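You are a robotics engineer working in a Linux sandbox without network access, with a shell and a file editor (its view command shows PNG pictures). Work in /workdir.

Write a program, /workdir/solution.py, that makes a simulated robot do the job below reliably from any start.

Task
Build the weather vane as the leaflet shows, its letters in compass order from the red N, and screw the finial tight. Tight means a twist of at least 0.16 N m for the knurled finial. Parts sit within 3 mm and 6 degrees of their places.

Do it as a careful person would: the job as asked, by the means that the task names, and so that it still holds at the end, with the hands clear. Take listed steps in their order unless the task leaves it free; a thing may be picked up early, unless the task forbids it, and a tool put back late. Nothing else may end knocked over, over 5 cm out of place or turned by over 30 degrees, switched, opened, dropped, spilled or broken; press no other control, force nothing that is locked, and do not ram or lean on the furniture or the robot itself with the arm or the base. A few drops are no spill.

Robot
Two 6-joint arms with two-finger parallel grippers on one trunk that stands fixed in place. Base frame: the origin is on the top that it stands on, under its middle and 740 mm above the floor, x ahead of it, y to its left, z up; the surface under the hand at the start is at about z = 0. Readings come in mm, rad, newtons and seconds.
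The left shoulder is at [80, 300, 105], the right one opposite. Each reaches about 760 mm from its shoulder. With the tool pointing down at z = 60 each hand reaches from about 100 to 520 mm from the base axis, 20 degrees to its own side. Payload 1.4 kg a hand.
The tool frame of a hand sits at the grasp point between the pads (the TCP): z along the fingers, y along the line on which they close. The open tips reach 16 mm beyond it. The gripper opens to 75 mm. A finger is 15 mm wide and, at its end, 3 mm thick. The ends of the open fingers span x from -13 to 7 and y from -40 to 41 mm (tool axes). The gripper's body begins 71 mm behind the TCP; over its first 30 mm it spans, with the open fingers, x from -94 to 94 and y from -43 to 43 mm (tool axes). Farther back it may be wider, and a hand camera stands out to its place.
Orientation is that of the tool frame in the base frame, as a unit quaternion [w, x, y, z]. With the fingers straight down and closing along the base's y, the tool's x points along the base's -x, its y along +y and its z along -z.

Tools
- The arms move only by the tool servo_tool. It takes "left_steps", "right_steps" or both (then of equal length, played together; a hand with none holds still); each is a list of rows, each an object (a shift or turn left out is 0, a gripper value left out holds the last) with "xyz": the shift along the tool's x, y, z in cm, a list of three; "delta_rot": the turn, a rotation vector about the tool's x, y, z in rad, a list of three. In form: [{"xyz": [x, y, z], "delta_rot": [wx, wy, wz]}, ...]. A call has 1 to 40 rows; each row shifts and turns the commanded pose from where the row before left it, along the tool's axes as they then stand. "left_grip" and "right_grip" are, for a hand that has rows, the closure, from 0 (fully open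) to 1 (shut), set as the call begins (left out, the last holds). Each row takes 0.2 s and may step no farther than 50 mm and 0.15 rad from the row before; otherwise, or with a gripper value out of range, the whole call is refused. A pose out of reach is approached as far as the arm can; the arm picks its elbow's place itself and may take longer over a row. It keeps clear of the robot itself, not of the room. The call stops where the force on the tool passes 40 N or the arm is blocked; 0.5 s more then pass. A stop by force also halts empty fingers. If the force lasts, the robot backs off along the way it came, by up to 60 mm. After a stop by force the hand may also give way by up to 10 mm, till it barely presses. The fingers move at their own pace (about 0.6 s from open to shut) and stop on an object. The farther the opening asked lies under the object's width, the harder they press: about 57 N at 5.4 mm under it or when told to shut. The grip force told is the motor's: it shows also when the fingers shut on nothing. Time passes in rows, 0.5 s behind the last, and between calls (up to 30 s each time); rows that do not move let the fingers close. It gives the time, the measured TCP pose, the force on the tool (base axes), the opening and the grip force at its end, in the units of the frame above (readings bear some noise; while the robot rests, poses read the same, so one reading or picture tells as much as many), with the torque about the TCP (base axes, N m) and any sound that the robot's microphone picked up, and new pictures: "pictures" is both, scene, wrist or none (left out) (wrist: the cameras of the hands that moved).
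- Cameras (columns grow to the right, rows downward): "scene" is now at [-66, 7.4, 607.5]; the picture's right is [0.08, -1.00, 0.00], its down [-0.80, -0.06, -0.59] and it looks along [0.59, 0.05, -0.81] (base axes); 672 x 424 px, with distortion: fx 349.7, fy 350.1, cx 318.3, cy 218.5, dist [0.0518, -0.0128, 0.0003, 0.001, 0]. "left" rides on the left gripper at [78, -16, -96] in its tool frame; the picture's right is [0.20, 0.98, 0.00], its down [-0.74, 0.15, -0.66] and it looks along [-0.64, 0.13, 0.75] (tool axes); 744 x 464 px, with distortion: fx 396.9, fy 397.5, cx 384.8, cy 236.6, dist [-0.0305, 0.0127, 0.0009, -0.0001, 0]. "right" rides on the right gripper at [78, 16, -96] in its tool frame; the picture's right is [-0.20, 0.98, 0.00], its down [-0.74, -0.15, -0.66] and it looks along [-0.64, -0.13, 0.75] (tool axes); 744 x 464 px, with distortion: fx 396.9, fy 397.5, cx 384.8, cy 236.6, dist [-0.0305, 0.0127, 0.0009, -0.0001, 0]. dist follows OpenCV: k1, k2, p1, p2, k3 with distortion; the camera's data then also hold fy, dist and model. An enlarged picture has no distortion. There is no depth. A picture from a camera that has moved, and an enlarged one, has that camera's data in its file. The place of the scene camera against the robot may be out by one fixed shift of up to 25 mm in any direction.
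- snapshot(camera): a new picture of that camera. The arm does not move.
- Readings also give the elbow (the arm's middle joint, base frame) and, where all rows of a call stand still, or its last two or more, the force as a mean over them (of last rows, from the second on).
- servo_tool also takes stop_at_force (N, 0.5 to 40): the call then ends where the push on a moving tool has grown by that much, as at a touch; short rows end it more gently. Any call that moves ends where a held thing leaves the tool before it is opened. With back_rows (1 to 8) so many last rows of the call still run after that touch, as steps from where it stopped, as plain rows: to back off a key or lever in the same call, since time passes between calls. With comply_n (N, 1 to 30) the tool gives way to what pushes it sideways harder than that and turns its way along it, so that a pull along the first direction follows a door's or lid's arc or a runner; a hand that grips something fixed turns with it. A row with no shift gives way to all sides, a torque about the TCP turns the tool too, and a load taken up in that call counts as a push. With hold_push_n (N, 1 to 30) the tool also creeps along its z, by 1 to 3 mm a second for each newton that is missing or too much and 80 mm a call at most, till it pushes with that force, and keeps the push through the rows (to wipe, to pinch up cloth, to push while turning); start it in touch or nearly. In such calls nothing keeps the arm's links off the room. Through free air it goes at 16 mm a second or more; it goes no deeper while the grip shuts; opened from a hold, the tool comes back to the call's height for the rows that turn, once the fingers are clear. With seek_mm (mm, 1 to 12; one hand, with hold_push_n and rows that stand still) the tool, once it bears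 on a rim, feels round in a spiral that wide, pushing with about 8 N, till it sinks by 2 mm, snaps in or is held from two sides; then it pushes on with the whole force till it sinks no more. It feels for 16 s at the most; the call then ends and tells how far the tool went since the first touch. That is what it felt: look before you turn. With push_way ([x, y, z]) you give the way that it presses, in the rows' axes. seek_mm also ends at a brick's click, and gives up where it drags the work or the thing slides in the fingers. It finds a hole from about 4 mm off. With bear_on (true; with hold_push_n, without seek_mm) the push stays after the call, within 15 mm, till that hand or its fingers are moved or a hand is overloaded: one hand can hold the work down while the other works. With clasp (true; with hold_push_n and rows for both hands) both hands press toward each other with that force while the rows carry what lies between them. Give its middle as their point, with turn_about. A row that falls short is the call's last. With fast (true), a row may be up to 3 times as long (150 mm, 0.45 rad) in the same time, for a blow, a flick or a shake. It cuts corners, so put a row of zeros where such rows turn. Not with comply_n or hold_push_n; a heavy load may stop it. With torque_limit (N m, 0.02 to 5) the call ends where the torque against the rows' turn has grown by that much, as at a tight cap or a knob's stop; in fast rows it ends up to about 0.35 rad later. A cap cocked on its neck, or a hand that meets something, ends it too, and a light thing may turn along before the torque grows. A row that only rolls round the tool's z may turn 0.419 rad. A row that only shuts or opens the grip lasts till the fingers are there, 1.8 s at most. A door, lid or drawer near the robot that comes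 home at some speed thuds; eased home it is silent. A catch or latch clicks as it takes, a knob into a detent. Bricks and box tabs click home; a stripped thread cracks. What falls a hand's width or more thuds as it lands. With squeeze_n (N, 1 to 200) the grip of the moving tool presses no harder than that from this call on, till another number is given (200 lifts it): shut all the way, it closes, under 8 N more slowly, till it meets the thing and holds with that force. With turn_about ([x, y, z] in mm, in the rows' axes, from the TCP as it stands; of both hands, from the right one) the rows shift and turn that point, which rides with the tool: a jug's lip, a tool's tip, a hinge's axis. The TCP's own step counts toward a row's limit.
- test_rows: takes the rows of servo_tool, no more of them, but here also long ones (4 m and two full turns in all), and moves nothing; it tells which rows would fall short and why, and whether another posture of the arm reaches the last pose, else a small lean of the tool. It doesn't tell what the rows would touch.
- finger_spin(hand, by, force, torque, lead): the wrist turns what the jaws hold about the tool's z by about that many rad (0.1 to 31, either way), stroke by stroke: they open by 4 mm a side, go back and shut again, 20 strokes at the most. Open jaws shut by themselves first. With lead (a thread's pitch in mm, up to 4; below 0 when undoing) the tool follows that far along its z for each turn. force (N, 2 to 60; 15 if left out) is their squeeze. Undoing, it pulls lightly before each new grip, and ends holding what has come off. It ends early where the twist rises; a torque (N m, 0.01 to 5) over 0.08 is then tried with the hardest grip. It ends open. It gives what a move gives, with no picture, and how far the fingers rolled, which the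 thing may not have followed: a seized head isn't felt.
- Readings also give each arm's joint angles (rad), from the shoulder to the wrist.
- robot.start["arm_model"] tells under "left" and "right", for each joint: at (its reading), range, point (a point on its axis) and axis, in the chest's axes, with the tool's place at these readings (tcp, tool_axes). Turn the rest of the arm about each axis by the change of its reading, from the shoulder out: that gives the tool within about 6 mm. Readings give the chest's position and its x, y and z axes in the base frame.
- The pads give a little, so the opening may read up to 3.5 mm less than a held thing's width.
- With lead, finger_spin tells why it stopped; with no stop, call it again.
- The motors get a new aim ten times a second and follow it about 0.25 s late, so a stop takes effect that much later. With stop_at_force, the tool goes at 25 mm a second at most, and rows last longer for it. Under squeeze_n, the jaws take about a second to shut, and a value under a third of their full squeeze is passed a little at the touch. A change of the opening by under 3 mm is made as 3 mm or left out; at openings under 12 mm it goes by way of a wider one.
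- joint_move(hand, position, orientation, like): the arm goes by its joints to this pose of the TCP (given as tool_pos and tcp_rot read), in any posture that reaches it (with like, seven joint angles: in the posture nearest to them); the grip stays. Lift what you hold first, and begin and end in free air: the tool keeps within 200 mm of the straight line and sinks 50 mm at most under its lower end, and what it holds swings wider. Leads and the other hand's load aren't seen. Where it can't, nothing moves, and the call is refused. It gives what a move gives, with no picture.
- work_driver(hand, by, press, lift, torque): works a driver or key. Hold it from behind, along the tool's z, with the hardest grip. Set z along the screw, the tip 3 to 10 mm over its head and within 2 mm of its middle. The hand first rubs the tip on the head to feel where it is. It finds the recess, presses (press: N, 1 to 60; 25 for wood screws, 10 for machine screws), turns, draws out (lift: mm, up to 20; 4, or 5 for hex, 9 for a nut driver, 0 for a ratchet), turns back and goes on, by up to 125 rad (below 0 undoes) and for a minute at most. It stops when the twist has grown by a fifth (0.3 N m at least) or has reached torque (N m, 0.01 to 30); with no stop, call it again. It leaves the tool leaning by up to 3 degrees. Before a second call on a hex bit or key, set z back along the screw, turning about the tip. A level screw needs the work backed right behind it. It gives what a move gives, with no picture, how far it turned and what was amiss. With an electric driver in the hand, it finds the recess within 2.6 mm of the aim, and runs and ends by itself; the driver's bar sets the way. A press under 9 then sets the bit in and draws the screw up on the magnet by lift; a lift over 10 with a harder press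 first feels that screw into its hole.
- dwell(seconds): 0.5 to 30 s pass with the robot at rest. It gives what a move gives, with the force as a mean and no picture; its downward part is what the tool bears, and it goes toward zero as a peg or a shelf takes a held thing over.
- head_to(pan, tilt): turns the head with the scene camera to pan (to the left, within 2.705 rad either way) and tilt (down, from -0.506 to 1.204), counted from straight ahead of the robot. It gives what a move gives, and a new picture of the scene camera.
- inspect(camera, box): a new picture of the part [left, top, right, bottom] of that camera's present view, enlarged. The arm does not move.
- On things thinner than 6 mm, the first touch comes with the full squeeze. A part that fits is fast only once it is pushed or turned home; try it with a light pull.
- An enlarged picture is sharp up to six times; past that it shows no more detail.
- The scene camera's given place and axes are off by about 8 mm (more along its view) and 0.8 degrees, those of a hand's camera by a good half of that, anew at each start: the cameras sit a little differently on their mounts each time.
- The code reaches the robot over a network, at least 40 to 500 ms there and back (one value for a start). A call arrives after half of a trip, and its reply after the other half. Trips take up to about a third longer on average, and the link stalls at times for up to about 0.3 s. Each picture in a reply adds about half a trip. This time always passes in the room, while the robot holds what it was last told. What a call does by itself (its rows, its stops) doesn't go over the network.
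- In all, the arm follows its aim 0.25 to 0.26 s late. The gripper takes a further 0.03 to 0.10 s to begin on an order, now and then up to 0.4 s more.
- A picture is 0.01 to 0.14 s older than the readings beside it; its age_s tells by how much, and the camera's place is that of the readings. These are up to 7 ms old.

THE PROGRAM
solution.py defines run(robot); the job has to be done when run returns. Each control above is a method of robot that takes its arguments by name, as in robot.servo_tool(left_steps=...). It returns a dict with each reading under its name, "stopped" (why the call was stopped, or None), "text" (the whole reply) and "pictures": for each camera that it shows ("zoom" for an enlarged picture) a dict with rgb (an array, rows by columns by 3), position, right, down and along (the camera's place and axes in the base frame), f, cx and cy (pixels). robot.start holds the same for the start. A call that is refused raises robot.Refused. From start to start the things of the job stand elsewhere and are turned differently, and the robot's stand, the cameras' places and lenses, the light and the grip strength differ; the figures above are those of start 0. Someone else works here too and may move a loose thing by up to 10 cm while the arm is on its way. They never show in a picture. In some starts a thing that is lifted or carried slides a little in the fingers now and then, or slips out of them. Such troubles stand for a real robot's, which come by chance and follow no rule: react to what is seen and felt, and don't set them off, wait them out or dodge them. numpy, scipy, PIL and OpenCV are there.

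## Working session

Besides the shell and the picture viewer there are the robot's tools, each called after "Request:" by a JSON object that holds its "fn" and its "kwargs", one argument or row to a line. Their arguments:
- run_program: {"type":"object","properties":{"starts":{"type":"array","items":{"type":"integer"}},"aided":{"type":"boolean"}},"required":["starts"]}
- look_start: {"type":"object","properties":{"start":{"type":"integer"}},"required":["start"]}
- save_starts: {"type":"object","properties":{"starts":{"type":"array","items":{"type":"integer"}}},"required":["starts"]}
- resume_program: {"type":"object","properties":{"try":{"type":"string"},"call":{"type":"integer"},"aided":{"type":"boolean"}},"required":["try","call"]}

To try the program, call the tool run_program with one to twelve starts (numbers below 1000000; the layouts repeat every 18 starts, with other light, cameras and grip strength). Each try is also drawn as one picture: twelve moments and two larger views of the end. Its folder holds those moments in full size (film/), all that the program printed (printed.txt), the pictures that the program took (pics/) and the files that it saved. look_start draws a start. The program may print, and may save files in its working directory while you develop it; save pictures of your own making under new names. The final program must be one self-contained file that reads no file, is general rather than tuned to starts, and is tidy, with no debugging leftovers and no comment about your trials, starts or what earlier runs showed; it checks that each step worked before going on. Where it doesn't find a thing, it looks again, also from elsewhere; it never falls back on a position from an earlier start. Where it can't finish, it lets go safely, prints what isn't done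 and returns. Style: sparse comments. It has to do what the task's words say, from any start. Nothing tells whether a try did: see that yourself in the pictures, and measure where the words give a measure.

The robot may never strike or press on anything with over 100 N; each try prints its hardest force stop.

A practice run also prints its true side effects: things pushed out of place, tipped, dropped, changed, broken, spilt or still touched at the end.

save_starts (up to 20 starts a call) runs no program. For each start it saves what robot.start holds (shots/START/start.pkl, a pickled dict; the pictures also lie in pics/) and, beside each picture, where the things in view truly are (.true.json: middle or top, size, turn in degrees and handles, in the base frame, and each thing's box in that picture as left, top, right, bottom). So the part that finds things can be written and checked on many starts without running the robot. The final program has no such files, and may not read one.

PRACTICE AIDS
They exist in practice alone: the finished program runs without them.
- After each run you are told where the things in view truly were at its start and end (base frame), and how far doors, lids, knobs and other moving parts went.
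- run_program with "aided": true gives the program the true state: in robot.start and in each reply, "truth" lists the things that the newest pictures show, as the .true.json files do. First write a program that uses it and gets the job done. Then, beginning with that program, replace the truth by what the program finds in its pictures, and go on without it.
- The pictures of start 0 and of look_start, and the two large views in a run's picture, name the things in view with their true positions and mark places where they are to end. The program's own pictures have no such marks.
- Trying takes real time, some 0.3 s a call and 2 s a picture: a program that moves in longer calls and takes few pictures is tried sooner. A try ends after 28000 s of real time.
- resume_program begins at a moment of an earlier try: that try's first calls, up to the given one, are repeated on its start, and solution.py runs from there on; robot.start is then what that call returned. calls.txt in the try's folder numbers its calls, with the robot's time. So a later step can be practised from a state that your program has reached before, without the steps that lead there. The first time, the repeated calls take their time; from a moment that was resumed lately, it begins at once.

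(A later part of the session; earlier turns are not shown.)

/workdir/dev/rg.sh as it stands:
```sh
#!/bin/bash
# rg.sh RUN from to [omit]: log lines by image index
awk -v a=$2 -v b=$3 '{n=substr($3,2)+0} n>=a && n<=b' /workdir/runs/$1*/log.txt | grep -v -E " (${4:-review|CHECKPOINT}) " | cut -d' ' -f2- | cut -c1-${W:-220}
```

```bash
cd /workdir; cat src/h_bench.py src/l_build.py
```

```text
# ---------------------------------------------------------------- what is known about the table

PARK = {hand: vec(1.75 * s, 0.1, 1.15, 1.35, 0, 0) for hand, s in SIDE.items()}
BASES = np.vstack([POLE[:2]] + [beads(BASE[hand] + (0, s * y, 0), BASE[hand] + (0, s * y, z), r)
                                for hand, s in SIDE.items() for y, z, r in ((-70, 1, 48), (0, 160, 62), (60, 260, 70))])
STANDING_KINDS = HUB3, HUB4, LONG_SLEEVE, BRASS_SLEEVE, LETTER_RACK, CUP_RACK
FAMILIES = [HUB4, LONG_SLEEVE, LONG_SLEEVE], [FISH], [FINIAL, BRASS_SLEEVE, *LETTERS[1:]], LETTERS[:1], [HUB3, CUP, CUP, CUP]
SHIFTING, PLANTED = (2, 2, 0.01, 0.01, 0.01, 0.01), (0.4, 0.4, 0.01, 0.01, 0.01, 0.01)
SEATED, PEGGED = (0.3, 0.3, 0.4, 1, 1, 4), (0.3, 0.3, 0.4, 1, 1, 2)
SOCKET, SAG = pose((SOCKET_R, 0, HUB_HEIGHT)), pose((0.2, 0, 0.4), ry(2.3 * DEG))


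class Bench:
    def __init__(self, rig):
        self.rig, self.things, self.foot, self.wall, self.sight = rig, [], Thing(FOOT, pose()), 700.0, None
        self.ghosts = []

    def on(self, host):
        return sorted((t for t in self.things if t.parent is host), key=lambda t: t.T[2, 3])

    def obstacles(self, arm, without=(), alone=False, extra=()):
        """What an arm has to keep clear of; alone takes the other arm to be out of the way."""
        other = self.rig.arms[OTHER[arm.hand]]
        big = [POLE, beads(BASE[other.hand], BASE[other.hand] + 130 * EZ, 25)] + [other.balls()] * (not alone)
        big += [beads(self.foot.T[:3, 3], apply(self.foot.T, MAST_TOP * EZ), 25)] * (not arm.fixes)
        return Obstacles(np.vstack([t.balls() for t in self.things if t not in without and not (t is arm.held and t.parent)] + list(extra)), np.vstack(big), self.wall)

    def fitted(self):
        return [t for t in self.things if t is not self.foot and self.foot in t.chain()]

    def seat_of(self, kind):
        """Where the next part of a kind sits on the foot, apart from its turn about the mast."""
        if kind not in STACK:
            return pose(SEATS[STACK.index(HUB3 if kind is CUP else HUB4)] * EZ) @ SOCKET
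        return pose(SEATS[STACK.index(kind, min(2, len(self.on(self.foot))) * (kind is LONG_SLEEVE))] * EZ)

    def swept(self, kinds, to_come=False):
        """Balls that cover wherever parts of some kinds may swing to on the vane: the fitted ones, or also those to come."""
        kinds = set(kinds) if to_come else set(kinds) & {t.kind for t in self.fitted()}
        rings = {(round(norm(P[:2]) / 7) * 7, round(P[2] / 7) * 7) for kind in kinds for P in apply(self.seat_of(kind), kind.balls[:, :3])}
        return [np.c_[ring(r, z, r // 2 + 3) + self.foot.T[:3, 3], np.full(r // 2 + 3, 6)] for r, z in rings]

    def table_view(self):
        rig = self.rig
        u = np.clip(rig.pixels('scene', np.array([(x, y, 0) for x in (50, 730) for y in (-560, 560)])), 0, rig.size('scene'))
        low, high = u.min(0), u.max(0)
        half = rig.size('scene') / 2 * rig.lenses['scene']['f'] / 1100
        counts = np.ceil((high - low - 12) / (2 * half - 12)).astype(int)
        return stitch([rig.enlarge('scene', vec(x, y), half) for x, y in zip(*grid(*map(np.linspace, low + half, high - half, counts)))])

    def missing(self, kinds):
        kinds = list(kinds)
        for thing in self.things:
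            if thing.kind in kinds:
                kinds.remove(thing.kind)
        return kinds

    def hunt(self, sight):
        for leaning, least in ((False, 0.66), (True, 0.45)):
            for kinds in FAMILIES:
                self.things += sight.hunt(self.missing(kinds), self.things, BASES, leaning, least, self.ghosts * (sight is self.sight))

    def find_foot(self, sight):
        view, foot = sight.view, self.foot
        for seed in sight.seeds(sight.colours['green'] & (sight.table > 0) & ~sight.mask(self.leaflet_balls()), 30, 1):
            foot.T = pose(view.on_level(seed, 12) * (1, 1, 0))
            Fit([sight.silhouettes('green')], [foot], search=25, reaches=WIDE_REACHES, loose={foot: (30, 30, 20, 1.2, 1.2, 1)})
            foot.quality = Fit([view], [foot], reaches=(2.5, 1.5, 1), loose={foot: (9, 9, 9, 1.2, 1.2, 1)}).support()

    def leaflet_balls(self):
        return np.vstack([BASES] + [t.balls() for t in self.things if t.kind is LEAFLET])

    def survey(self):
        whole = self.rig.enlarge('scene', vec(0, 0), self.rig.size('scene'))
        view = self.table_view()
        keep_survey(whole, view)  #dbg
        self.interpret(whole, view)

    def interpret(self, whole, view):
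        """Finds everything on the table, and corrects the scene camera by it."""
        self.things = [self.foot]
        self.find_foot(Sight(view, 760))
        calibrate_scene(view, [self.foot], 45)
        self.wall = find_wall(whole)
        self.sight = Sight(view, self.wall)
        self.things.append(find_leaflet(whole, self.wall))
        self.things += find_racks(self.sight, self.things, BASES, LETTERS)
        self.hunt(self.sight)
        flat = [t for t in self.things if t is self.foot or t.kind in STANDING_KINDS and t.T[2, 2] > 0.999 and t.quality > 0.55]
        pixels = {t: view.project(t.middle()) for t in self.things if t not in flat}
        calibrate_scene(view, flat, 4)
        for thing, u in pixels.items():
            thing.T = shifted(thing.T, view.on_level(u, thing.middle()[2]) - thing.middle())
        for thing in flat:
            thing.T = pose(thing.T[:3, 3] * (1, 1, 0), rz(heading(thing.T[:3, 0])))
        for thing in self.things:
            thing.checked = thing in flat or thing.kind in LETTERS
        show('survey', [view], self.things)  #dbg

    def review(self):
        """Checks what is known against new pictures, forgets what has gone, and hunts for what is missing."""
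        view, foot = self.table_view(), self.foot
        self.sight = sight = Sight(view, self.wall)
        if sight.fill(foot, self.things[1:]) < 0.8 or Fit([view], [foot], reaches=(2, 1.2), others=self.things, loose={foot: SHIFTING}).support() < 0.5:
            self.find_foot(sight)
            foot.T = pose(view.on_level(view.project(foot.T[:3, 3]), 0))
            Fit([view], [foot], reaches=(3, 2, 1.2), others=self.things, loose={foot: SHIFTING})
        close = self.rig.look('scene', apply(foot.T, np.vstack([ring(110, z, 8) for z in (80, 260)])), 10)
        for part in self.on(foot):
            if part.kind in (HUB3, HUB4, FISH):
                self.find_turn(part, [close], PI)
        for thing in [t for t in self.things[2:] if t.parent is None or isinstance(t.parent, Thing) and not t.checked]:
            others = [t for t in self.things if t is not thing and norm(t.middle() - thing.middle()) < 400]
            fit = Fit([close if thing.parent else view], [thing], 4, (2.5, 1.8, 1.2), 200, others=others, loose={thing: (2, 2, 0.5, 1, 1, 2)})
            shown = fit.seen() > 0.35 * fit.outlines[0].whole
            note('review', thing.kind.name, fit.support(), shown, sight.fill(thing, others))  #dbg
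            faults = (fit.support() < 0.42) + (fit.support() < 0.25) + (sight.fill(thing, others) < 0.25)
            if shown and faults > (thing.parent is not None):
                self.things.remove(thing)
            elif thing.parent:
                thing.checked = True
            elif shown:
                thing.disturbed = False
            fit.undo()
        if sum(t.kind.colour == 'wood' for t in self.things) < 2:
            self.things = [t for t in self.things if t.kind.colour != 'wood']
            self.things += find_racks(sight, self.things, BASES, self.missing(LETTERS))
        for rack in [t for t in self.things if t.kind is LETTER_RACK]:
            self.things += letters_in(sight, rack.T, self.missing(LETTERS))
        self.hunt(sight)
        show('review', [view], self.things)  #dbg

    def plant(self):
        """Measures where the foot stands: a push on the mast may have moved it."""
        foot, found = self.foot, []
        view = self.rig.look('scene', apply(foot.T, ring(68, 8, 12)), 30)
        for search in (0, 30):
            fit = Fit([view], [foot], search, (3, 2, 1.2, 0.8), 300, others=self.things, loose={foot: SHIFTING})
            found.append((fit.support() * (fit.seen() > 100), foot.T))
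            fit.undo()
            if found[-1][0] > 0.7:
                break
        support, T = max(found, key=lambda f: f[0])
        note('plant', [f[0] for f in found], fit.seen(), (T - foot.T)[:2, 3])  #dbg
        if support > 0.55:
            foot.T = T

    def reseat(self):
        """Puts what is on the vane at its seat; a hub that is loaded on one side tips that way."""
        for part, seat in zip(self.on(self.foot), SEATS[:-1]):
            R, load = rz(heading(part.T[:3, 0])), np.zeros(3)
            for rider in self.on(part):
                at = heading(rider.T[:3, 3])
                rider.T = pose(R=rz(at - wrap(at, part.kind.period))) @ SOCKET @ SAG
                load += R @ rider.T[:3, 0]
            part.T = pose(seat * EZ, rot(1.5 * DEG * np.cross(EZ, load) / max(1.0, norm(load))) @ R)

    def mounted(self, part, riders=False):
        """A part of the vane with what bears it, and how far a fit may move each of them."""
        self.reseat()
        bodies = part.chain()
        bodies += [t for hub in bodies[-2:-1] for t in self.on(hub) if riders and t is not part]
        return bodies, {body: (PLANTED, SEATED, PEGGED)[len(body.chain()) - 1] for body in bodies}

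    def find_turn(self, part, views, span):
        """Finds how a part, with what it carries, is turned on the mast; the views may be a little off."""
        self.reseat()
        start, bodies = part.T, [part] + self.on(part)
        fixed = [t for t in [self.foot] + self.fitted() if t not in bodies]
        angles = np.arange(-span, span + 0.01, 0.04)
        scores = np.zeros(len(angles))
        for view in views:
            mm = norm(part.middle() - view.frame.world()[:3, 3]) / view.f
            scale, reach = max(1, round(0.9 / mm)), 2 if view.frame is self.rig.scene else 6
            red = np.log(view.smooth[..., 0] + 8) - np.log(view.smooth[..., 1] + 8) > 0.8
            round_parts = [Outline(view, t, fixed + bodies, 90) for t in fixed if t is self.foot or t.kind in ROUND]
            frame = sum(o.scores(scale, reach) for o in round_parts)
            for k, angle in enumerate(angles):
                part.T = start @ pose(R=rz(angle))
                outlines = [Outline(view, body, fixed + bodies, 90, body is part) for body in bodies]
                total = frame + sum(o.scores(scale, reach) for o in outlines)
                scores[k] += total.max() - frame.max() - 0.16 * sum(o.weight.sum() for o in outlines)
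                for o in [o for o in outlines if o.body.kind.colour == 'red']:
                    u = np.clip(view.project(o.body.balls()[:, :3]), 0, view.size - 1).astype(int)
                    scores[k] += 0.3 * o.weight.sum() * red[u[:, 1], u[:, 0]].mean()
            part.T = start
        best = angles[np.argmax(scores - 0.04 * np.ptp(scores) * abs(angles))]
        part.T = start @ pose(R=rz(best))
        note('turn', part.kind.name, best / DEG, max(scores), np.median(scores))  #dbg


# ---------------------------------------------------------------- the job

EASY, FAIR, POOR, PATIENCE = 7.0, 15.0, 36.0, 8


class Builder(Worker):
    def __init__(self, rig, bench):
        super().__init__(rig, bench)
        self.tight, self.searched, self.round = False, False, 0

    def due(self):
        """The host of the next parts by the leaflet, and their kinds."""
        bench = self.bench
        stack = bench.on(bench.foot)
        for hub in stack:
            riders = [t.kind for t in bench.on(hub)]
            if len(riders) < WAYS.get(hub.kind, 0):
                return hub, [CUP] if hub.kind is HUB3 else [kind for kind in LETTERS if kind not in riders]
        return bench.foot, list(STACK[len(stack):len(stack) + 1])

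    def sites(self, kind, host):
        """Where a part of a kind may go on a host; on the foot, that is with any turn about the mast."""
        if host is self.bench.foot:
            seat = self.bench.seat_of(kind)
            entry, way = (MAST_TOP - seat[2, 3], 'screw' if kind is FINIAL else 'slide') if kind in STACK else (PEG, 'peg')
            return [Site(host, S @ seat, entry, way) for S in turns(24)]
        angles = np.arange(WAYS[host.kind]) * host.kind.period
        for rider in self.bench.on(host):
            at = heading(rider.T[:3, 3])
            if kind is CUP:
                angles = angles[abs(wrap(angles - at)) > 0.5]
            else:
                angles = angles[abs(wrap(angles - at + (LETTERS.index(kind) - LETTERS.index(rider.kind)) * PI / 2)) < 0.5]
        return [Site(host, pose(R=rz(a)) @ SOCKET, PEG, 'peg') for a in angles]

    def overhang(self, kind):
        """What will stand out from the vane by the time that a part of a kind is taken."""
        level = self.bench.seat_of(kind)[2, 3]
        return self.bench.swept([k for k in (CUP, *LETTERS) if self.bench.seat_of(k)[2, 3] <= level and kind not in LETTERS], True)

    def onward_cost(self, part, without=(), early=False):
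        """What it would cost to fit a part from where it lies, with its hub turned to suit."""
        bench, kind = self.bench, part.kind
        free = [t for t in bench.fitted() if kind not in STACK and any(s.kind is (HUB3 if kind is CUP else HUB4) for s in t.chain())]
        options = pick_options(bench, part, without, self.overhang(kind) if early else ())
        return plan_transfer(bench, part, options, self.sites(kind, bench.foot), [*free, *without]).cost

    def next_cost(self, part):
        return min(self.onward_cost(part), 15 + pick_cost(pick_options(self.bench, part)))

    def risk(self, part):
        """What it will cost to pick a part up once the vane has grown."""
        return pick_cost(pick_options(self.bench, part, extra=self.overhang(part.kind)))

    def clearing(self, kinds):
        """The move, if any is needed, that takes a later part from where the growing vane would shut it in."""
        bench = self.bench
        for part in [t for t in bench.on(None) if t.kind in PARTS and t.kind not in kinds and t.clearings < 2]:
            later = self.risk(part)
            options = pick_options(bench, part) if later > 5.5 else []
            if pick_cost(options) + 1.5 < later:
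                plan = plan_put_down(bench, part, options, lambda: self.onward_cost(part, early=True), self.round)
                if plan.cost < np.inf:
                    return plan
        return None

    def choose(self, parts, host):
        """The best next move: straight to the vane, after a turn of the hub, by way of the table, clearing a neighbour, or a shove."""
        bench = self.bench
        options = {part: pick_options(bench, part) for part in parts}
        best = cheaper(plan_transfer(bench, part, options[part], self.sites(part.kind, host)) for part in parts)
        if best.cost > EASY and host is not bench.foot:
            plans = [plan for part in parts for plan in plan_with_turn(bench, part, options[part], self.sites(part.kind, host))]
            for plan in sorted(plans, key=lambda plan: plan.cost)[:8]:
                if plan.cost >= best.cost or not plan.turn:
                    break
                plan.sweep = self.choose_sweep(host, plan.turn)
                plan.cost += max(0.0, plan.sweep.cost - 8) / 2
                best = cheaper([best, plan])
        for part in parts:
            if best.cost > FAIR:
                plan = plan_put_down(bench, part, options[part], lambda: self.onward_cost(part) + 3, self.round)
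                best = cheaper([best, plan])
        for part in parts:
            near = [t for t in bench.on(None) if t.kind in PARTS and t.clearings < 3 and t not in parts and norm(t.middle() - part.middle()) < t.solid.radius + 110]
            for other in near if best.cost > FAIR else []:
                cost = self.onward_cost(part, [other])
                if cost + 5 < best.cost:
                    best = cheaper([best, plan_put_down(bench, other, pick_options(bench, other), lambda: cost + 3 + self.risk(other), self.round)])
        for part in parts:
            if part.shoves < 7 and (best.cost == np.inf or best.cost > POOR and pick_cost(options[part]) > POOR / 2):
                best = cheaper([best, plan_shove(bench, part, lambda: 10 + self.next_cost(part))])
        return best

    def choose_sweep(self, hub, turn):
        """Leads a hub through as much of a turn as a hand does well at once."""
        plans = [plan_sweep(self.bench, hub, turn / parts) for parts in (1, 1.5, 2, 3, 4.5) if parts == 1 or abs(turn / parts) > 0.3]
        return min(plans, key=lambda plan: plan.cost + 5 * abs(turn / (plan.turn or 1e-6)))

    def begin(self):
        """Calibrates the hands' cameras, parks the arms and surveys the table."""
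        for hand, arm in self.arms.items():
            arm.follow([vec(arm.q[0], -0.35, 1.7, 1.25, 0, 0)], 200)
            arm.sync(arm.order)
            arm.follow([vec(-0.3 * SIDE[hand], -0.2, 1.9, 1.3, 0, 0)], 200, learn=0.7)
            self.calibrate_camera(arm)
            arm.follow([vec(SIDE[hand], -0.3, 1.5, 1.3, 0, 0), PARK[hand]], 220, learn=0.7)
        self.rig.turn_head(0.0, 0.9)
        self.bench.survey()
        for arm in self.arms.values():
            self.calibrate_arm(arm)

    def deliver(self, arm, host, kinds, wish=None):
        """Takes a held part to the vane if it is due and can get there, and else to the table."""
        bench, part = self.bench, arm.held
        if bench.on(host) and host is not bench.foot:
            self.find_hub(host, [self.arms[OTHER[arm.hand]]])
        options = [(arm, inv(part.T)[None], vec(arm.width), vec(0), np.eye(4)[None])]
        if wish and wish.site.way == 'lay':
            plan = plan_transfer(bench, part, options, [wish.site])
        else:
            plan = plan_transfer(bench, part, options, self.sites(part.kind, host)) if part.kind in kinds else Plan()
        if plan.cost > max(FAIR, wish.cost + 5 if wish else 0):
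            plan = cheaper([plan, plan_put_down(bench, part, options, lambda: 8 + min(40, self.onward_cost(part, early=True)), self.round)])
        for tilt in (0.3, 0.7, 1.1, 1.5):
            if plan.cost == np.inf:
                plan = plan_put_down(bench, part, options, lambda: 0.0, self.round, tilt)
        if plan.cost == np.inf:
            raise Trouble(f'there is no place for the {part.kind.name}')
        note('DELIVER', plan.site.way, plan.cost, plan.height)  #dbg
        if plan.site.way == 'lay':
            self.lay(plan)
        else:
            self.place(plan, self.post_watcher(plan))

    def advance(self):
        """Makes the next move; gives False when there is none left."""
        bench = self.bench
        host, kinds = self.due()
        for arm in self.arms.values():
            if arm.held:
                self.deliver(arm, host, kinds if arm.fumbles < 2 else [])
                return True
        if not kinds:
            return self.finish()
        for part in bench.on(None):
            if part.kind in PARTS and not part.checked:
                self.examine(part)
                return True
        parts = [t for t in bench.on(None) if t.kind in kinds]
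        if bench.missing(PARTS) and not (parts and self.searched):
            self.searched = True
            self.look_around()
            if not any(t.kind in kinds for t in bench.on(None)):
                raise Trouble(f'the {kinds[0].name} is not found')
            return True
        plan = host is not bench.foot and self.clearing(kinds) or self.choose(parts, host)
        if plan.cost == np.inf:
            parts[0].checked = False
            raise Trouble(f'no hand gets at the {parts[0].kind.name}')
        note('PLAN', plan.part.kind.name, plan.arm.hand, *((plan.site.way, plan.cost, plan.width, plan.height, plan.turn / DEG) if plan.shove is None else ('SHOVE', plan.cost, plan.shove, plan.rest[:3, 3])))  #dbg
        if plan.shove is not None:
            plan.part.shoves += 1
            self.shove(plan)
        elif plan.turn:
            self.sweep(host, plan.sweep)
        else:
            plan.part.clearings += plan.part.kind not in kinds
            if plan.site.way != 'lay':
                self.post_watcher(plan)
            self.pick(plan)
            self.deliver(plan.arm, host, kinds, plan)
        return True

    def finish(self):
        """Screws the finial tight and looks the vane over; gives True if something is left to do."""
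        bench = self.bench
        if not self.tight:
            self.screw(bench.on(bench.foot)[-1])
            self.tight = True
        for arm in self.arms.values():
            self.park(arm)
        for hub in bench.on(bench.foot):
            for rider in bench.on(hub):
                rider.checked = False
        bench.review()
        return bool(self.due()[1])

    def get_clear(self, arm):
        """Lets go of nothing but air, and draws a hand back from whatever it is near."""
        if arm.held and arm.shut_past(arm.width):
            self.bench.things.remove(arm.held)
            arm.held = None
        if not arm.held and arm.opening < arm.width + PLAY:
            arm.grip(arm.width + 2 * PLAY)
        if self.bench.obstacles(arm).of_arm(arm.hand, arm.q[None], arm.opening, arm.load())[0] < 12:
            if arm.held:
                over_mast = arm.held.kind in STACK and norm((arm.held.world() - self.bench.foot.T)[:2, 3]) < 30
                arm.follow(arm.line(shifted(arm.frame.T, max(25, (MAST_TOP + 15 - arm.held.world()[2, 3]) * over_mast) * EZ)), 50)
            else:
                self.back_off(arm)

    def recover(self):
        """Gets the hands clear and looks at everything anew."""
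        for step in (self.get_clear, self.park):
            for arm in self.arms.values():
                step(arm)
        self.bench.review()

    def build(self):
        """Works till the vane is complete or nothing gets better; gives what is left undone."""
        troubles, most, failed = 0, 0, None
        for self.round in range(self.round, 150):
            learnt = {arm: (arm.fixes, arm.bias) for arm in self.arms.values()}
            try:
                if self.bench.sight is None:
                    self.begin()
                elif failed:
                    self.recover()
                failed = None
                checkpoint(self)  #dbg
                if not self.advance():
                    return None
            except Exception as trouble:
                note('TROUBLE', trouble if isinstance(trouble, Trouble) else traceback.format_exc())  #dbg
                failed, troubles = str(trouble), troubles + 1
                arm, q = self.rig.aim
                arm.mishaps.append(fk(arm.hand, q))
                for arm in self.arms.values():
                    arm.fumbles += 1
                    if learnt[arm][0]:
                        arm.fixes, arm.bias = learnt[arm]
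                        arm.update()
            count = len(self.bench.fitted())
            most, troubles = max(most, count), troubles * (count <= most)
            if troubles > PATIENCE:
                break
        return failed or 'the moves ran out'

    def give_up(self):
        """Lays down what is held and parks the arms."""
        for arm in self.arms.values():
            for step in (self.get_clear, lambda arm: arm.held and self.deliver(arm, self.bench.foot, []), self.park):
                try:
                    step(arm)
                except Exception as trouble:
                    print(f'The {arm.hand} hand is not clear: {trouble}')


def run(robot):
    robot = Counted(robot)  #dbg
    rig = Rig(robot)
    builder = Builder(rig, Bench(rig))
    why = builder.build()
    if why:
        builder.give_up()
        undone = Counter(PARTS) - Counter(t.kind for t in builder.bench.fitted())
        print(f'Stopped: {why}.')
        print('Not fitted:', ', '.join(kind.name for kind in undone.elements()) or 'nothing', '- the finial is', 'tight.' if builder.tight else 'not tight.')
    else:
        print('The weather vane is built and its finial is tight.')
    note('END', why, rig.reply['time_s'])  #dbg
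```

```bash
cd /workdir; ls runs | tail -8; W=230 dev/rg.sh runs/037_start38 1 20 'move' | head -60
```

```text
035_start65
036_start65
037_start38
037_start40
037_start41
037_start57
037_start60
037_start63awk: fatal: cannot open file `/workdir/runs/runs/037_start38*/log.txt' for reading: No such file or directory
```

```bash
cd /workdir; W=260 dev/rg.sh runs/037_start38 150 176 'move' | head -80; cat dev/und.py; cat dev/hooks.py
```

```text
exec(open('/workdir/dev/vis.py').read()); exec(open('/workdir/dev/hooks.py').read())
SHOW=False
def note(*a): print(*map(_fmt,a))

import pickle, time, os, traceback
_T0=time.time(); _N=[0]; _LOG=[None]; _RIG=[None]; _CALLS=[0]
def _fmt(x):
    if isinstance(x,np.ndarray): return '['+' '.join(_fmt(v) for v in x)+']'
    if isinstance(x,(float,np.floating)): return f'{x:.2f}'.rstrip('0').rstrip('.') if abs(x)<10 else f'{x:.1f}'.rstrip('0').rstrip('.')
    if isinstance(x,(list,tuple)): return '('+' '.join(_fmt(v) for v in x)+')'
    return str(x)
def note(*a):
    if a[0]=='move' and not MOVES: return
    if _LOG[0] is None: _LOG[0]=open('log.txt','w')
    print(f'{time.time()-_T0:.0f}s c{_CALLS[0]} i{_N[0]}',*map(_fmt,a),file=_LOG[0],flush=True)
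SHOW=True; MOVES=False
def show(tag,views,bodies):
    if SHOW:
        ims=[]
        for view in views:
            im=(255*(view.rgb[:,:,::-1]/255.)**0.75).astype(np.uint8)
            for b in bodies:
                o=Outline(view,b,bodies,220); o.match(0.6)
                if not len(o.P): continue
                r=o.misses()[0]; good=(o.found>0)&(abs(r)<0.3+0.9*o.mm)
                for u,g in zip(o.u,good): cv2.circle(im,tuple(np.int32(u*8)),9,(0,200,0) if g else (255,0,255),-1,cv2.LINE_AA,3)
            ims.append(im if len(views)==1 else cv2.resize(im,(640,400),interpolation=cv2.INTER_AREA))
        cv2.imwrite(f'i{_N[0]:03d}_{tag}.jpg',np.hstack(ims),[1,80])
    _N[0]+=1
class Counted:
    def __init__(s,robot): s.r=robot; s.start=robot.start; s.Refused=robot.Refused
    def __getattr__(s,n):
        def f(**k):
            _CALLS[0]+=1
            return getattr(s.r,n)(**k)
        return f
BOSS = Kind('boss', 'copper', [drum(10, 0, 26)], [beads((0, 0, 8), (0, 0, 18), 10.5)])
ALLKINDS={k.name:k for k in [LONG_SLEEVE,BRASS_SLEEVE,HUB4,HUB3,CUP,FISH,FINIAL,FOOT,LETTER_RACK,CUP_RACK,LEAFLET,BOSS]+LETTERS}
def checkpoint(w,extra=None):
    rig,b=w.rig,w.bench; frames=b.things+[a.frame for a in rig.arms.values()]
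    st=dict(calls=_CALLS[0],wall=b.wall,head=rig.head.T,scene=rig.scene.T,lenses={n:{k:v for k,v in l.items() if k in('rgb','f','cx','cy','dist')} for n,l in rig.lenses.items()},extra=extra,
        things=[(t.kind.name,t.T,frames.index(t.parent) if t.parent else None,{k:getattr(t,k) for k in ('quality','checked','disturbed','clearings')}) for t in b.things],round=w.round,tight=w.tight,
        arms={h:dict(mishaps=a.mishaps,fumbles=a.fumbles,fixes=a.fixes,bias=a.bias,lag=a.lag,way=a.way,order=a.order,mount=a.mount.T,held=b.things.index(a.held) if a.held else None,width=a.width) for h,a in rig.arms.items()})
    for l in st['lenses'].values(): l['rgb']=l['rgb'].shape
    pickle.dump(st,open(f'ck{_CALLS[0]}.pkl','wb')); note('CHECKPOINT',_CALLS[0])
def restore(robot,path):
    global _T0; _T0=time.time()
    st=pickle.load(open(path,'rb')); _CALLS[0]=st['calls']
    fake=dict(position=[0,0,0],right=EX,down=EY,along=EZ)
    robot.start=dict(robot.start); robot.start['pictures']={n:dict(fake,**dict(l,rgb=np.zeros(l['rgb'],np.uint8))) for n,l in st['lenses'].items()}
    rig=Rig(robot); b=Bench(rig); w=(Builder if 'Builder' in globals() else Worker)(rig,b); b.wall=st['wall']; rig.head.T=st['head']; rig.scene.T=st['scene']
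    b.things=[Thing(ALLKINDS[n],T) for n,T,_,_ in st['things']]; frames=b.things+[a.frame for a in rig.arms.values()]; b.foot=b.things[0]
    for t,(_,_,p,q) in zip(b.things,st['things']): t.parent=None if p is None else frames[p]; t.__dict__.update(q)
    for h,a in rig.arms.items():
        s=st['arms'][h]; a.bias=s.get('bias',np.zeros(6)); a.fixes,a.lag,a.way,a.order,a.mount.T=s['fixes'] if 'fixes' in s else [(q,fk(h,q+e)) for q,e in s['errors']],s['lag'],s['way'],s['order'],s['mount']
        a.held=None if s['held'] is None else b.things[s['held']]; a.width=s['width']; a.mishaps=s.get('mishaps',[]); a.fumbles=s.get('fumbles',0); a.update()
    w.round=st['round']; w.tight=st.get('tight',False); w.searched=True; L=pickle.load(open(os.path.dirname(path)+'/survey.pkl','rb')); pickle.dump(L,open('survey.pkl','wb')); q=L[1]
    b.sight=Sight(View(cv2.imdecode(q[0],1),q[1],q[2],rig.scene),b.wall)
    return w,st['extra']
def keep_survey(whole,view):
    if not os.path.exists('survey.pkl'): pickle.dump([(cv2.imencode('.png',v.rgb)[1],v.f,v.centre,v.frame.parent.T) for v in (whole,view)],open('survey.pkl','wb'))
def _statics():
    L=[]
    for k in ALLKINDS.values(): L+=[k,k.solid]
    return L+[FINGERS[1],FINGERS[-1],BODIES['left'],BODIES['right'],TABLE]+LINKS
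_SAVED={}
class _P(pickle.Pickler):
    def persistent_id(s,o):
        if id(o) in s.ids: return ('s',s.ids[id(o)])
        if isinstance(o,type) and globals().get(o.__name__) is o: return ('c',o.__name__)
        if isinstance(o,(Counted,Sight)): return ('n',)
        if isinstance(o,np.ndarray) and o.ndim==3 and o.size>50000:
            if o.dtype!=np.uint8: return ('n',)
            key=(o.shape,int(o[::7,::7].sum()))
            if key not in _SAVED: _SAVED[key]=len(_SAVED); cv2.imwrite(f'm/p{_SAVED[key]}.png',o,[16,1])
            return ('i',_SAVED[key])
def dump(*a):
    if not SHOW: return
    os.makedirs('m',exist_ok=True)
    with open(f'm/{_N[0]}.pkl','wb') as f:
        p=_P(f); p.ids={id(o):k for k,o in enumerate(_statics())}; p.dump(a)
def undump(d,n):
    import glob
    d=glob.glob(f'/workdir/runs/{d}*')[0]; S=_statics()
    class U(pickle.Unpickler):
        def persistent_load(s,p):
            if p[0]=='s': return S[p[1]]
            if p[0]=='c': return globals()[p[1]]
            if p[0]=='i': return cv2.imread(f'{d}/m/p{p[1]}.png')
    a=U(open(f'{d}/m/{n}.pkl','rb')).load()
    for v in list(a[2])+[c[0] for c in a[6]]: v.__init__(v.rgb,v.f,v.centre,v.frame,v.blockers,v.inner)
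    for r in a[0].arms.values():
        if not hasattr(r,'fixes'): r.fixes=[(q,fk(r.hand,q+e)) for q,e in r.errors]; r.bias=np.zeros(6)
    return aawk: fatal: cannot open file `/workdir/runs/runs/037_start38*/log.txt' for reading: No such file or directory
```

```bash
cd /workdir; cat dev/rg.sh; W=230 dev/rg.sh 037_start38 0 14 'move' | head -40; echo ......;  W=260 dev/rg.sh 037_start38 155 176 'move' | head -70
```

```text
#!/bin/bash
# rg.sh RUN from to [omit]: log lines by image index
awk -v a=$2 -v b=$3 '{n=substr($3,2)+0} n>=a && n<=b' /workdir/runs/$1*/log.txt | grep -v -E " (${4:-review|CHECKPOINT}) " | cut -d' ' -f2- | cut -c1-${W:-220}
c7 i0 mount left 0.97 [74.9 -15 -86]
c15 i0 mount right 0.97 [88.8 19.6 -99.7]
c32 i1 locate left 0.67 5 4 [20.9 6.62]
c32 i2 rack (0.8 0.63)
c35 i2 locate right 0.69 10 9 [9 2.27]
c35 i3 rack (0.83 0.65)
c37 i3 locate right 0.76 12 11 [9.41 1.3]
c38 i4 CHECKPOINT 38
c40 i4 locate right 0.65 12 7 [4.46 0.51]
c40 i5 examine wind cup (0.73 0.73 0.73 0.73 0.73 0.73 0.73 0.73 0.56 0.49 0.73 0.73 0.73) [0.13 0.52] [440.3 -12.7 7.39] [0.19 0.98 0]
c40 i6 CHECKPOINT 40
c42 i6 locate right 0.64 4 2 [2.91 0.92]
c42 i7 examine fish pointer (0.84 0.33 0.31 0.59 0.83 0.83 0.83 0.47 0.35 0.34 0.86 0.86 0.86) [26.1 179.8] [520.9 -205.7 23.7] [-0.01 0.78 -0.63]
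c43 i8 eye 38 [-32 0 9.68]
c43 i9 CHECKPOINT 43
c45 i9 locate right 0.67 14 9 [1.17 0.31]
c45 i10 examine wind cup (0.51 0.72 0.72 0.55 0.23 0.29 0.25 0.52 0.69 0.41 0.16 0.16 0.14) [6.07 5.39] [219.6 -188.8 7.28] [0.18 0.98 -0]
c45 i11 CHECKPOINT 45
c47 i11 locate left 0.36 11 4 [8.06 2.25]
c47 i12 examine finial (0.61 0.6 0.55 0.36 0.08 0.38 0.15 0.59 0.05 0.31 0.09 0.08 0.08 0.53 0.58 0.55 0.6 0.61 0.56 0.23 0.04 0.15 0.31 0.58 0.57 0.53 0.5 0.56 0.55 0.57 0.59 0.38 0.04 0.3 0.19 0.57 0.57) [3.02 17.3] [355 182.3 1
c47 i13 CHECKPOINT 47
c49 i13 locate right 0.67 14 12 [1.46 0.69]
c49 i14 examine wind cup (0.66 0.15 0.26 0.27 0.26 0.2 0.25 0.29 0.33 0.21 0.66 0.65 0.65) [0.91 0.89] [374.1 -175.1 39.8] [-0.24 0.88 0.42]
......
c451 i155 CHECKPOINT 451
c451 i155 PLAN east letter left peg 3.43 6 0 0
c451 i155 post right 60 1.55
c453 i155 locate right 0.71 9 5 [1.4 0.38]
c455 i156 turn four-way hub -1.15 259.3 102.3
c455 i156 measure ((four-w (0.83/482 0.81/394)) (foot (0.93/451 0.96/307)) (long s (0.59/38 0.88/105))) ([-0.24 1.15 -0.16 0.28] [0.03 0.41 0.09 0.5] [-0.03 -0.15 0 0])
c455 i157 measure ((four-w (0.83/482 0.81/394)) (foot (0.93/451 0.96/307)) (long s (0.59/38 0.88/105))) ([-0.24 1.15 -0.16 0.28] [0.03 0.41 0.09 0.5] [-0.03 -0.15 0 0])
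c455 i158 measure ((four-w (0.84/482 0.81/394)) (foot (0.93/451 0.96/307)) (long s (0.59/38 0.88/105))) ([-0.36 1.12 -0.15 0.29] [0.03 0.39 0.09 0.46] [-0.03 -0.15 0 0])
c457 i159 locate left 0 4 0 [0 0]
c459 i160 locate left 0 4 0 [0 0]
c461 i161 measure ((east l (0.70/357 0.19/273))) ([-4.92 -3.69 24.1 11.8] [0.37 -0.72 -1.04 4.18])
c461 i162 measure ((east l (0.71/448 0.43/142))) ([13 -10.8 2.27 2.49] [0.18 -0.56 -0.75 5.92])
c461 i163 measure ((east l (0.47/406 0.32/276))) ([-7.91 -10.5 5.43 3.83] [-3.86 -4.7 -1.91 5.16])
c461 i164 measure ((east l (0.39/370 0.24/246))) ([0.76 4.58 8.85 8.61] [-3.35 -2.42 -1.74 14])
c461 i165 measure ((east l (0.47/335 0.31/218))) ([7.75 0.17 5.97 6.32] [0.76 -1.83 -0.28 4.88])
c461 i166 measure ((east l (0.58/268 0.32/385))) ([-3.25 -1.31 -1.74 5.29] [-0.99 -2.23 -0.84 4.77])
c461 i167 measure ((east l (0.40/285 0.23/330))) ([1.38 -4.77 -11.3 5.61] [-3.92 -0.26 0.11 4.72])
c461 i168 measure ((east l (0.21/414 0.33/221))) ([1.03 4.91 12.7 5.46] [-4.86 0.32 -1.47 11.9])
c464 i169 measure ((east l (0.34/166 0.21/383))) ([1.11 0.89 -1.54 0.55] [-1.51 2.47 1.53 0.91])
c464 i170 measure ((east l (0.23/258 0.40/366))) ([4.35 4.33 -7.76 1.63] [-2.46 4.14 1.15 9.96])
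c464 i171 measure ((east l (0.34/366 0.36/127))) ([-3.56 -4.17 7.1 3.5] [-15.1 -6.21 -4.75 10.2])
c464 i172 TROUBLE the east letter is not where it was
c481 i172 turn four-way hub 1.05 125.4 8.27
c481 i172 review cup rack 0.86 True 1
c481 i172 review letter rack 0.26 True 0.69
c481 i172 review west letter 0.2 True 0.05
c481 i172 review north letter 0.26 True 0
c481 i172 review east letter 0.25 True 0.03
c481 i172 review south letter 0.3 True 0
c481 i172 review long sleeve 0.94 True 1
c481 i172 review finial 0.64 True 0.82
c481 i172 review wind cup 0.76 True 1
c481 i172 review wind cup 0.73 True 1
c481 i172 review three-way hub 0.72 True 0.92
c481 i172 review fish pointer 0.83 True 0.49
c481 i172 review wind cup 0.71 True 0.81
c481 i172 review brass sleeve 0.93 True 1
c481 i173 CHECKPOINT 481
c483 i173 locate left 0.48 12 5 [12.4 1.41]
c483 i174 examine east letter (0.57 0.08 0.1 0.08 0.38 0.41 0.36 0.09 0.17 0.08 0.58 0.44 0.43 0.47 0.42 0.34 0.38 0.28 0.26 0.2 0.37 0.24 0.26 -0.02 0.04 0.47 0.42 0.34 0.38 0.28 0.26 0.2 0.37 0.24 0.26 -0.02 0.04) [10.4 0.99] [218.4 273.2 38] [-0.01 -0.04 1]
c483 i175 CHECKPOINT 483
c485 i175 locate left 0.48 12 4 [8.15 1.34]
c485 i176 examine west letter (0.75 0.15 0.13 0.16 0.43 0.26 0.2 0.26 0.11 0.24 0.25 0.27 0.17) [4.11 2.06] [285.4 281.9 33.2] [-0.05 -0.02 1]
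```

```bash
cd /workdir; grep -E "locate left|mount" runs/037_start38/log.txt | cut -d' ' -f2- | head -50; cat dev/sh.py; python3 dev/sh.py 037_start38 1 11 159 160
```

```text
c7 i0 mount left 0.97 [74.9 -15 -86]
c15 i0 mount right 0.97 [88.8 19.6 -99.7]
c32 i1 locate left 0.67 5 4 [20.9 6.62]
c47 i11 locate left 0.36 11 4 [8.06 2.25]
c152 i59 locate left 0.63 9 8 [6.67 2.38]
c158 i63 locate left 0.81 2 2 [12.1 1.52]
c179 i70 locate left 0.68 5 5 [9.53 1.1]
c242 i86 locate left 0.65 3 2 [2.9 0.83]
c301 i104 locate left 0.59 8 5 [8.96 0.94]
c381 i133 locate left 0.63 3 3 [12 2.03]
c400 i136 locate left 0.56 9 6 [2.32 0.64]
c402 i138 locate left 0.65 3 3 [9.48 4.57]
c417 i143 locate left 0.67 5 4 [6.54 1.16]
c426 i146 locate left 0.65 5 5 [12.2 0.74]
c444 i152 locate left 0.67 4 4 [3.97 1.19]
c457 i159 locate left 0 4 0 [0 0]
c459 i160 locate left 0 4 0 [0 0]
c483 i173 locate left 0.48 12 5 [12.4 1.41]
c485 i175 locate left 0.48 12 4 [8.15 1.34]
c487 i177 locate left 0.54 11 7 [10.8 1.42]
c489 i179 locate left 0.54 12 7 [5.15 1.07]
c495 i185 locate left 0 5 0 [0 0]
c497 i186 locate left 0.51 5 2 [12.4 3.28]
c523 i199 locate left 0.54 15 10 [12.4 1.62]
c525 i201 locate left 0.59 15 7 [4.52 1.09]
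c527 i203 locate left 0.54 14 9 [2.59 0.94]
c529 i205 locate left 0.55 15 10 [1.92 0.62]
c535 i211 locate left 0 4 0 [0 0]
c537 i212 locate left 0.58 6 3 [12.8 3.5]
c561 i225 locate left 0.63 16 10 [6.02 0.93]
c563 i227 locate left 0.58 15 10 [1.91 0.94]
c565 i229 locate left 0.56 16 10 [1.29 0.59]
c567 i231 locate left 0.59 16 11 [2.49 0.41]
c569 i233 locate left 0.58 15 9 [2.4 1.36]
c597 i246 locate left 0.66 5 4 [14.1 0.99]
c599 i247 locate left 0.67 5 4 [3.3 0.34]
c614 i253 locate left 0.68 7 6 [13.7 0.54]
c641 i264 locate left 0.69 7 6 [0.47 0.27]
c664 i271 locate left 0.69 7 6 [1.71 0.16]
c691 i279 locate left 0.69 7 6 [1.11 0.29]
c720 i287 locate left 0.68 13 11 [8.81 0.76]
c722 i288 locate left 0.68 13 10 [2.33 0.12]
c732 i292 locate left 0.43 14 4 [13.4 1.08]
c755 i299 locate left 0.65 4 3 [2.83 0.27]
c757 i300 locate left 0.65 4 3 [1.14 0.23]
c774 i306 locate left 0.68 8 6 [8.29 0.44]
c843 i350 locate left 0.65 14 9 [8.48 0.54]
c845 i351 locate left 0.66 14 9 [3.17 0.18]
c855 i356 locate left 0.3 16 1 [7.78 1.34]
c863 i362 locate left 0.77 2 2 [6.15 1.79]
import sys,cv2,glob,numpy as np
d=sys.argv[1]; ims=[]
for n in sys.argv[2:]:
    im=cv2.imread(glob.glob(f'/workdir/runs/{d}*/i{int(n):03d}_*.jpg')[0]); cv2.putText(im,n,(4,16),0,0.6,(0,0,255),2); ims.append(im)
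W=max(i.shape[1] for i in ims)
out=np.vstack([np.pad(i,((0,0),(0,W-i.shape[1]),(0,0))) for i in ims])
if W>1600: out=cv2.resize(out,None,fx=1600/W,fy=1600/W,interpolation=cv2.INTER_AREA)
cv2.imwrite('/tmp/m.png',out)
```

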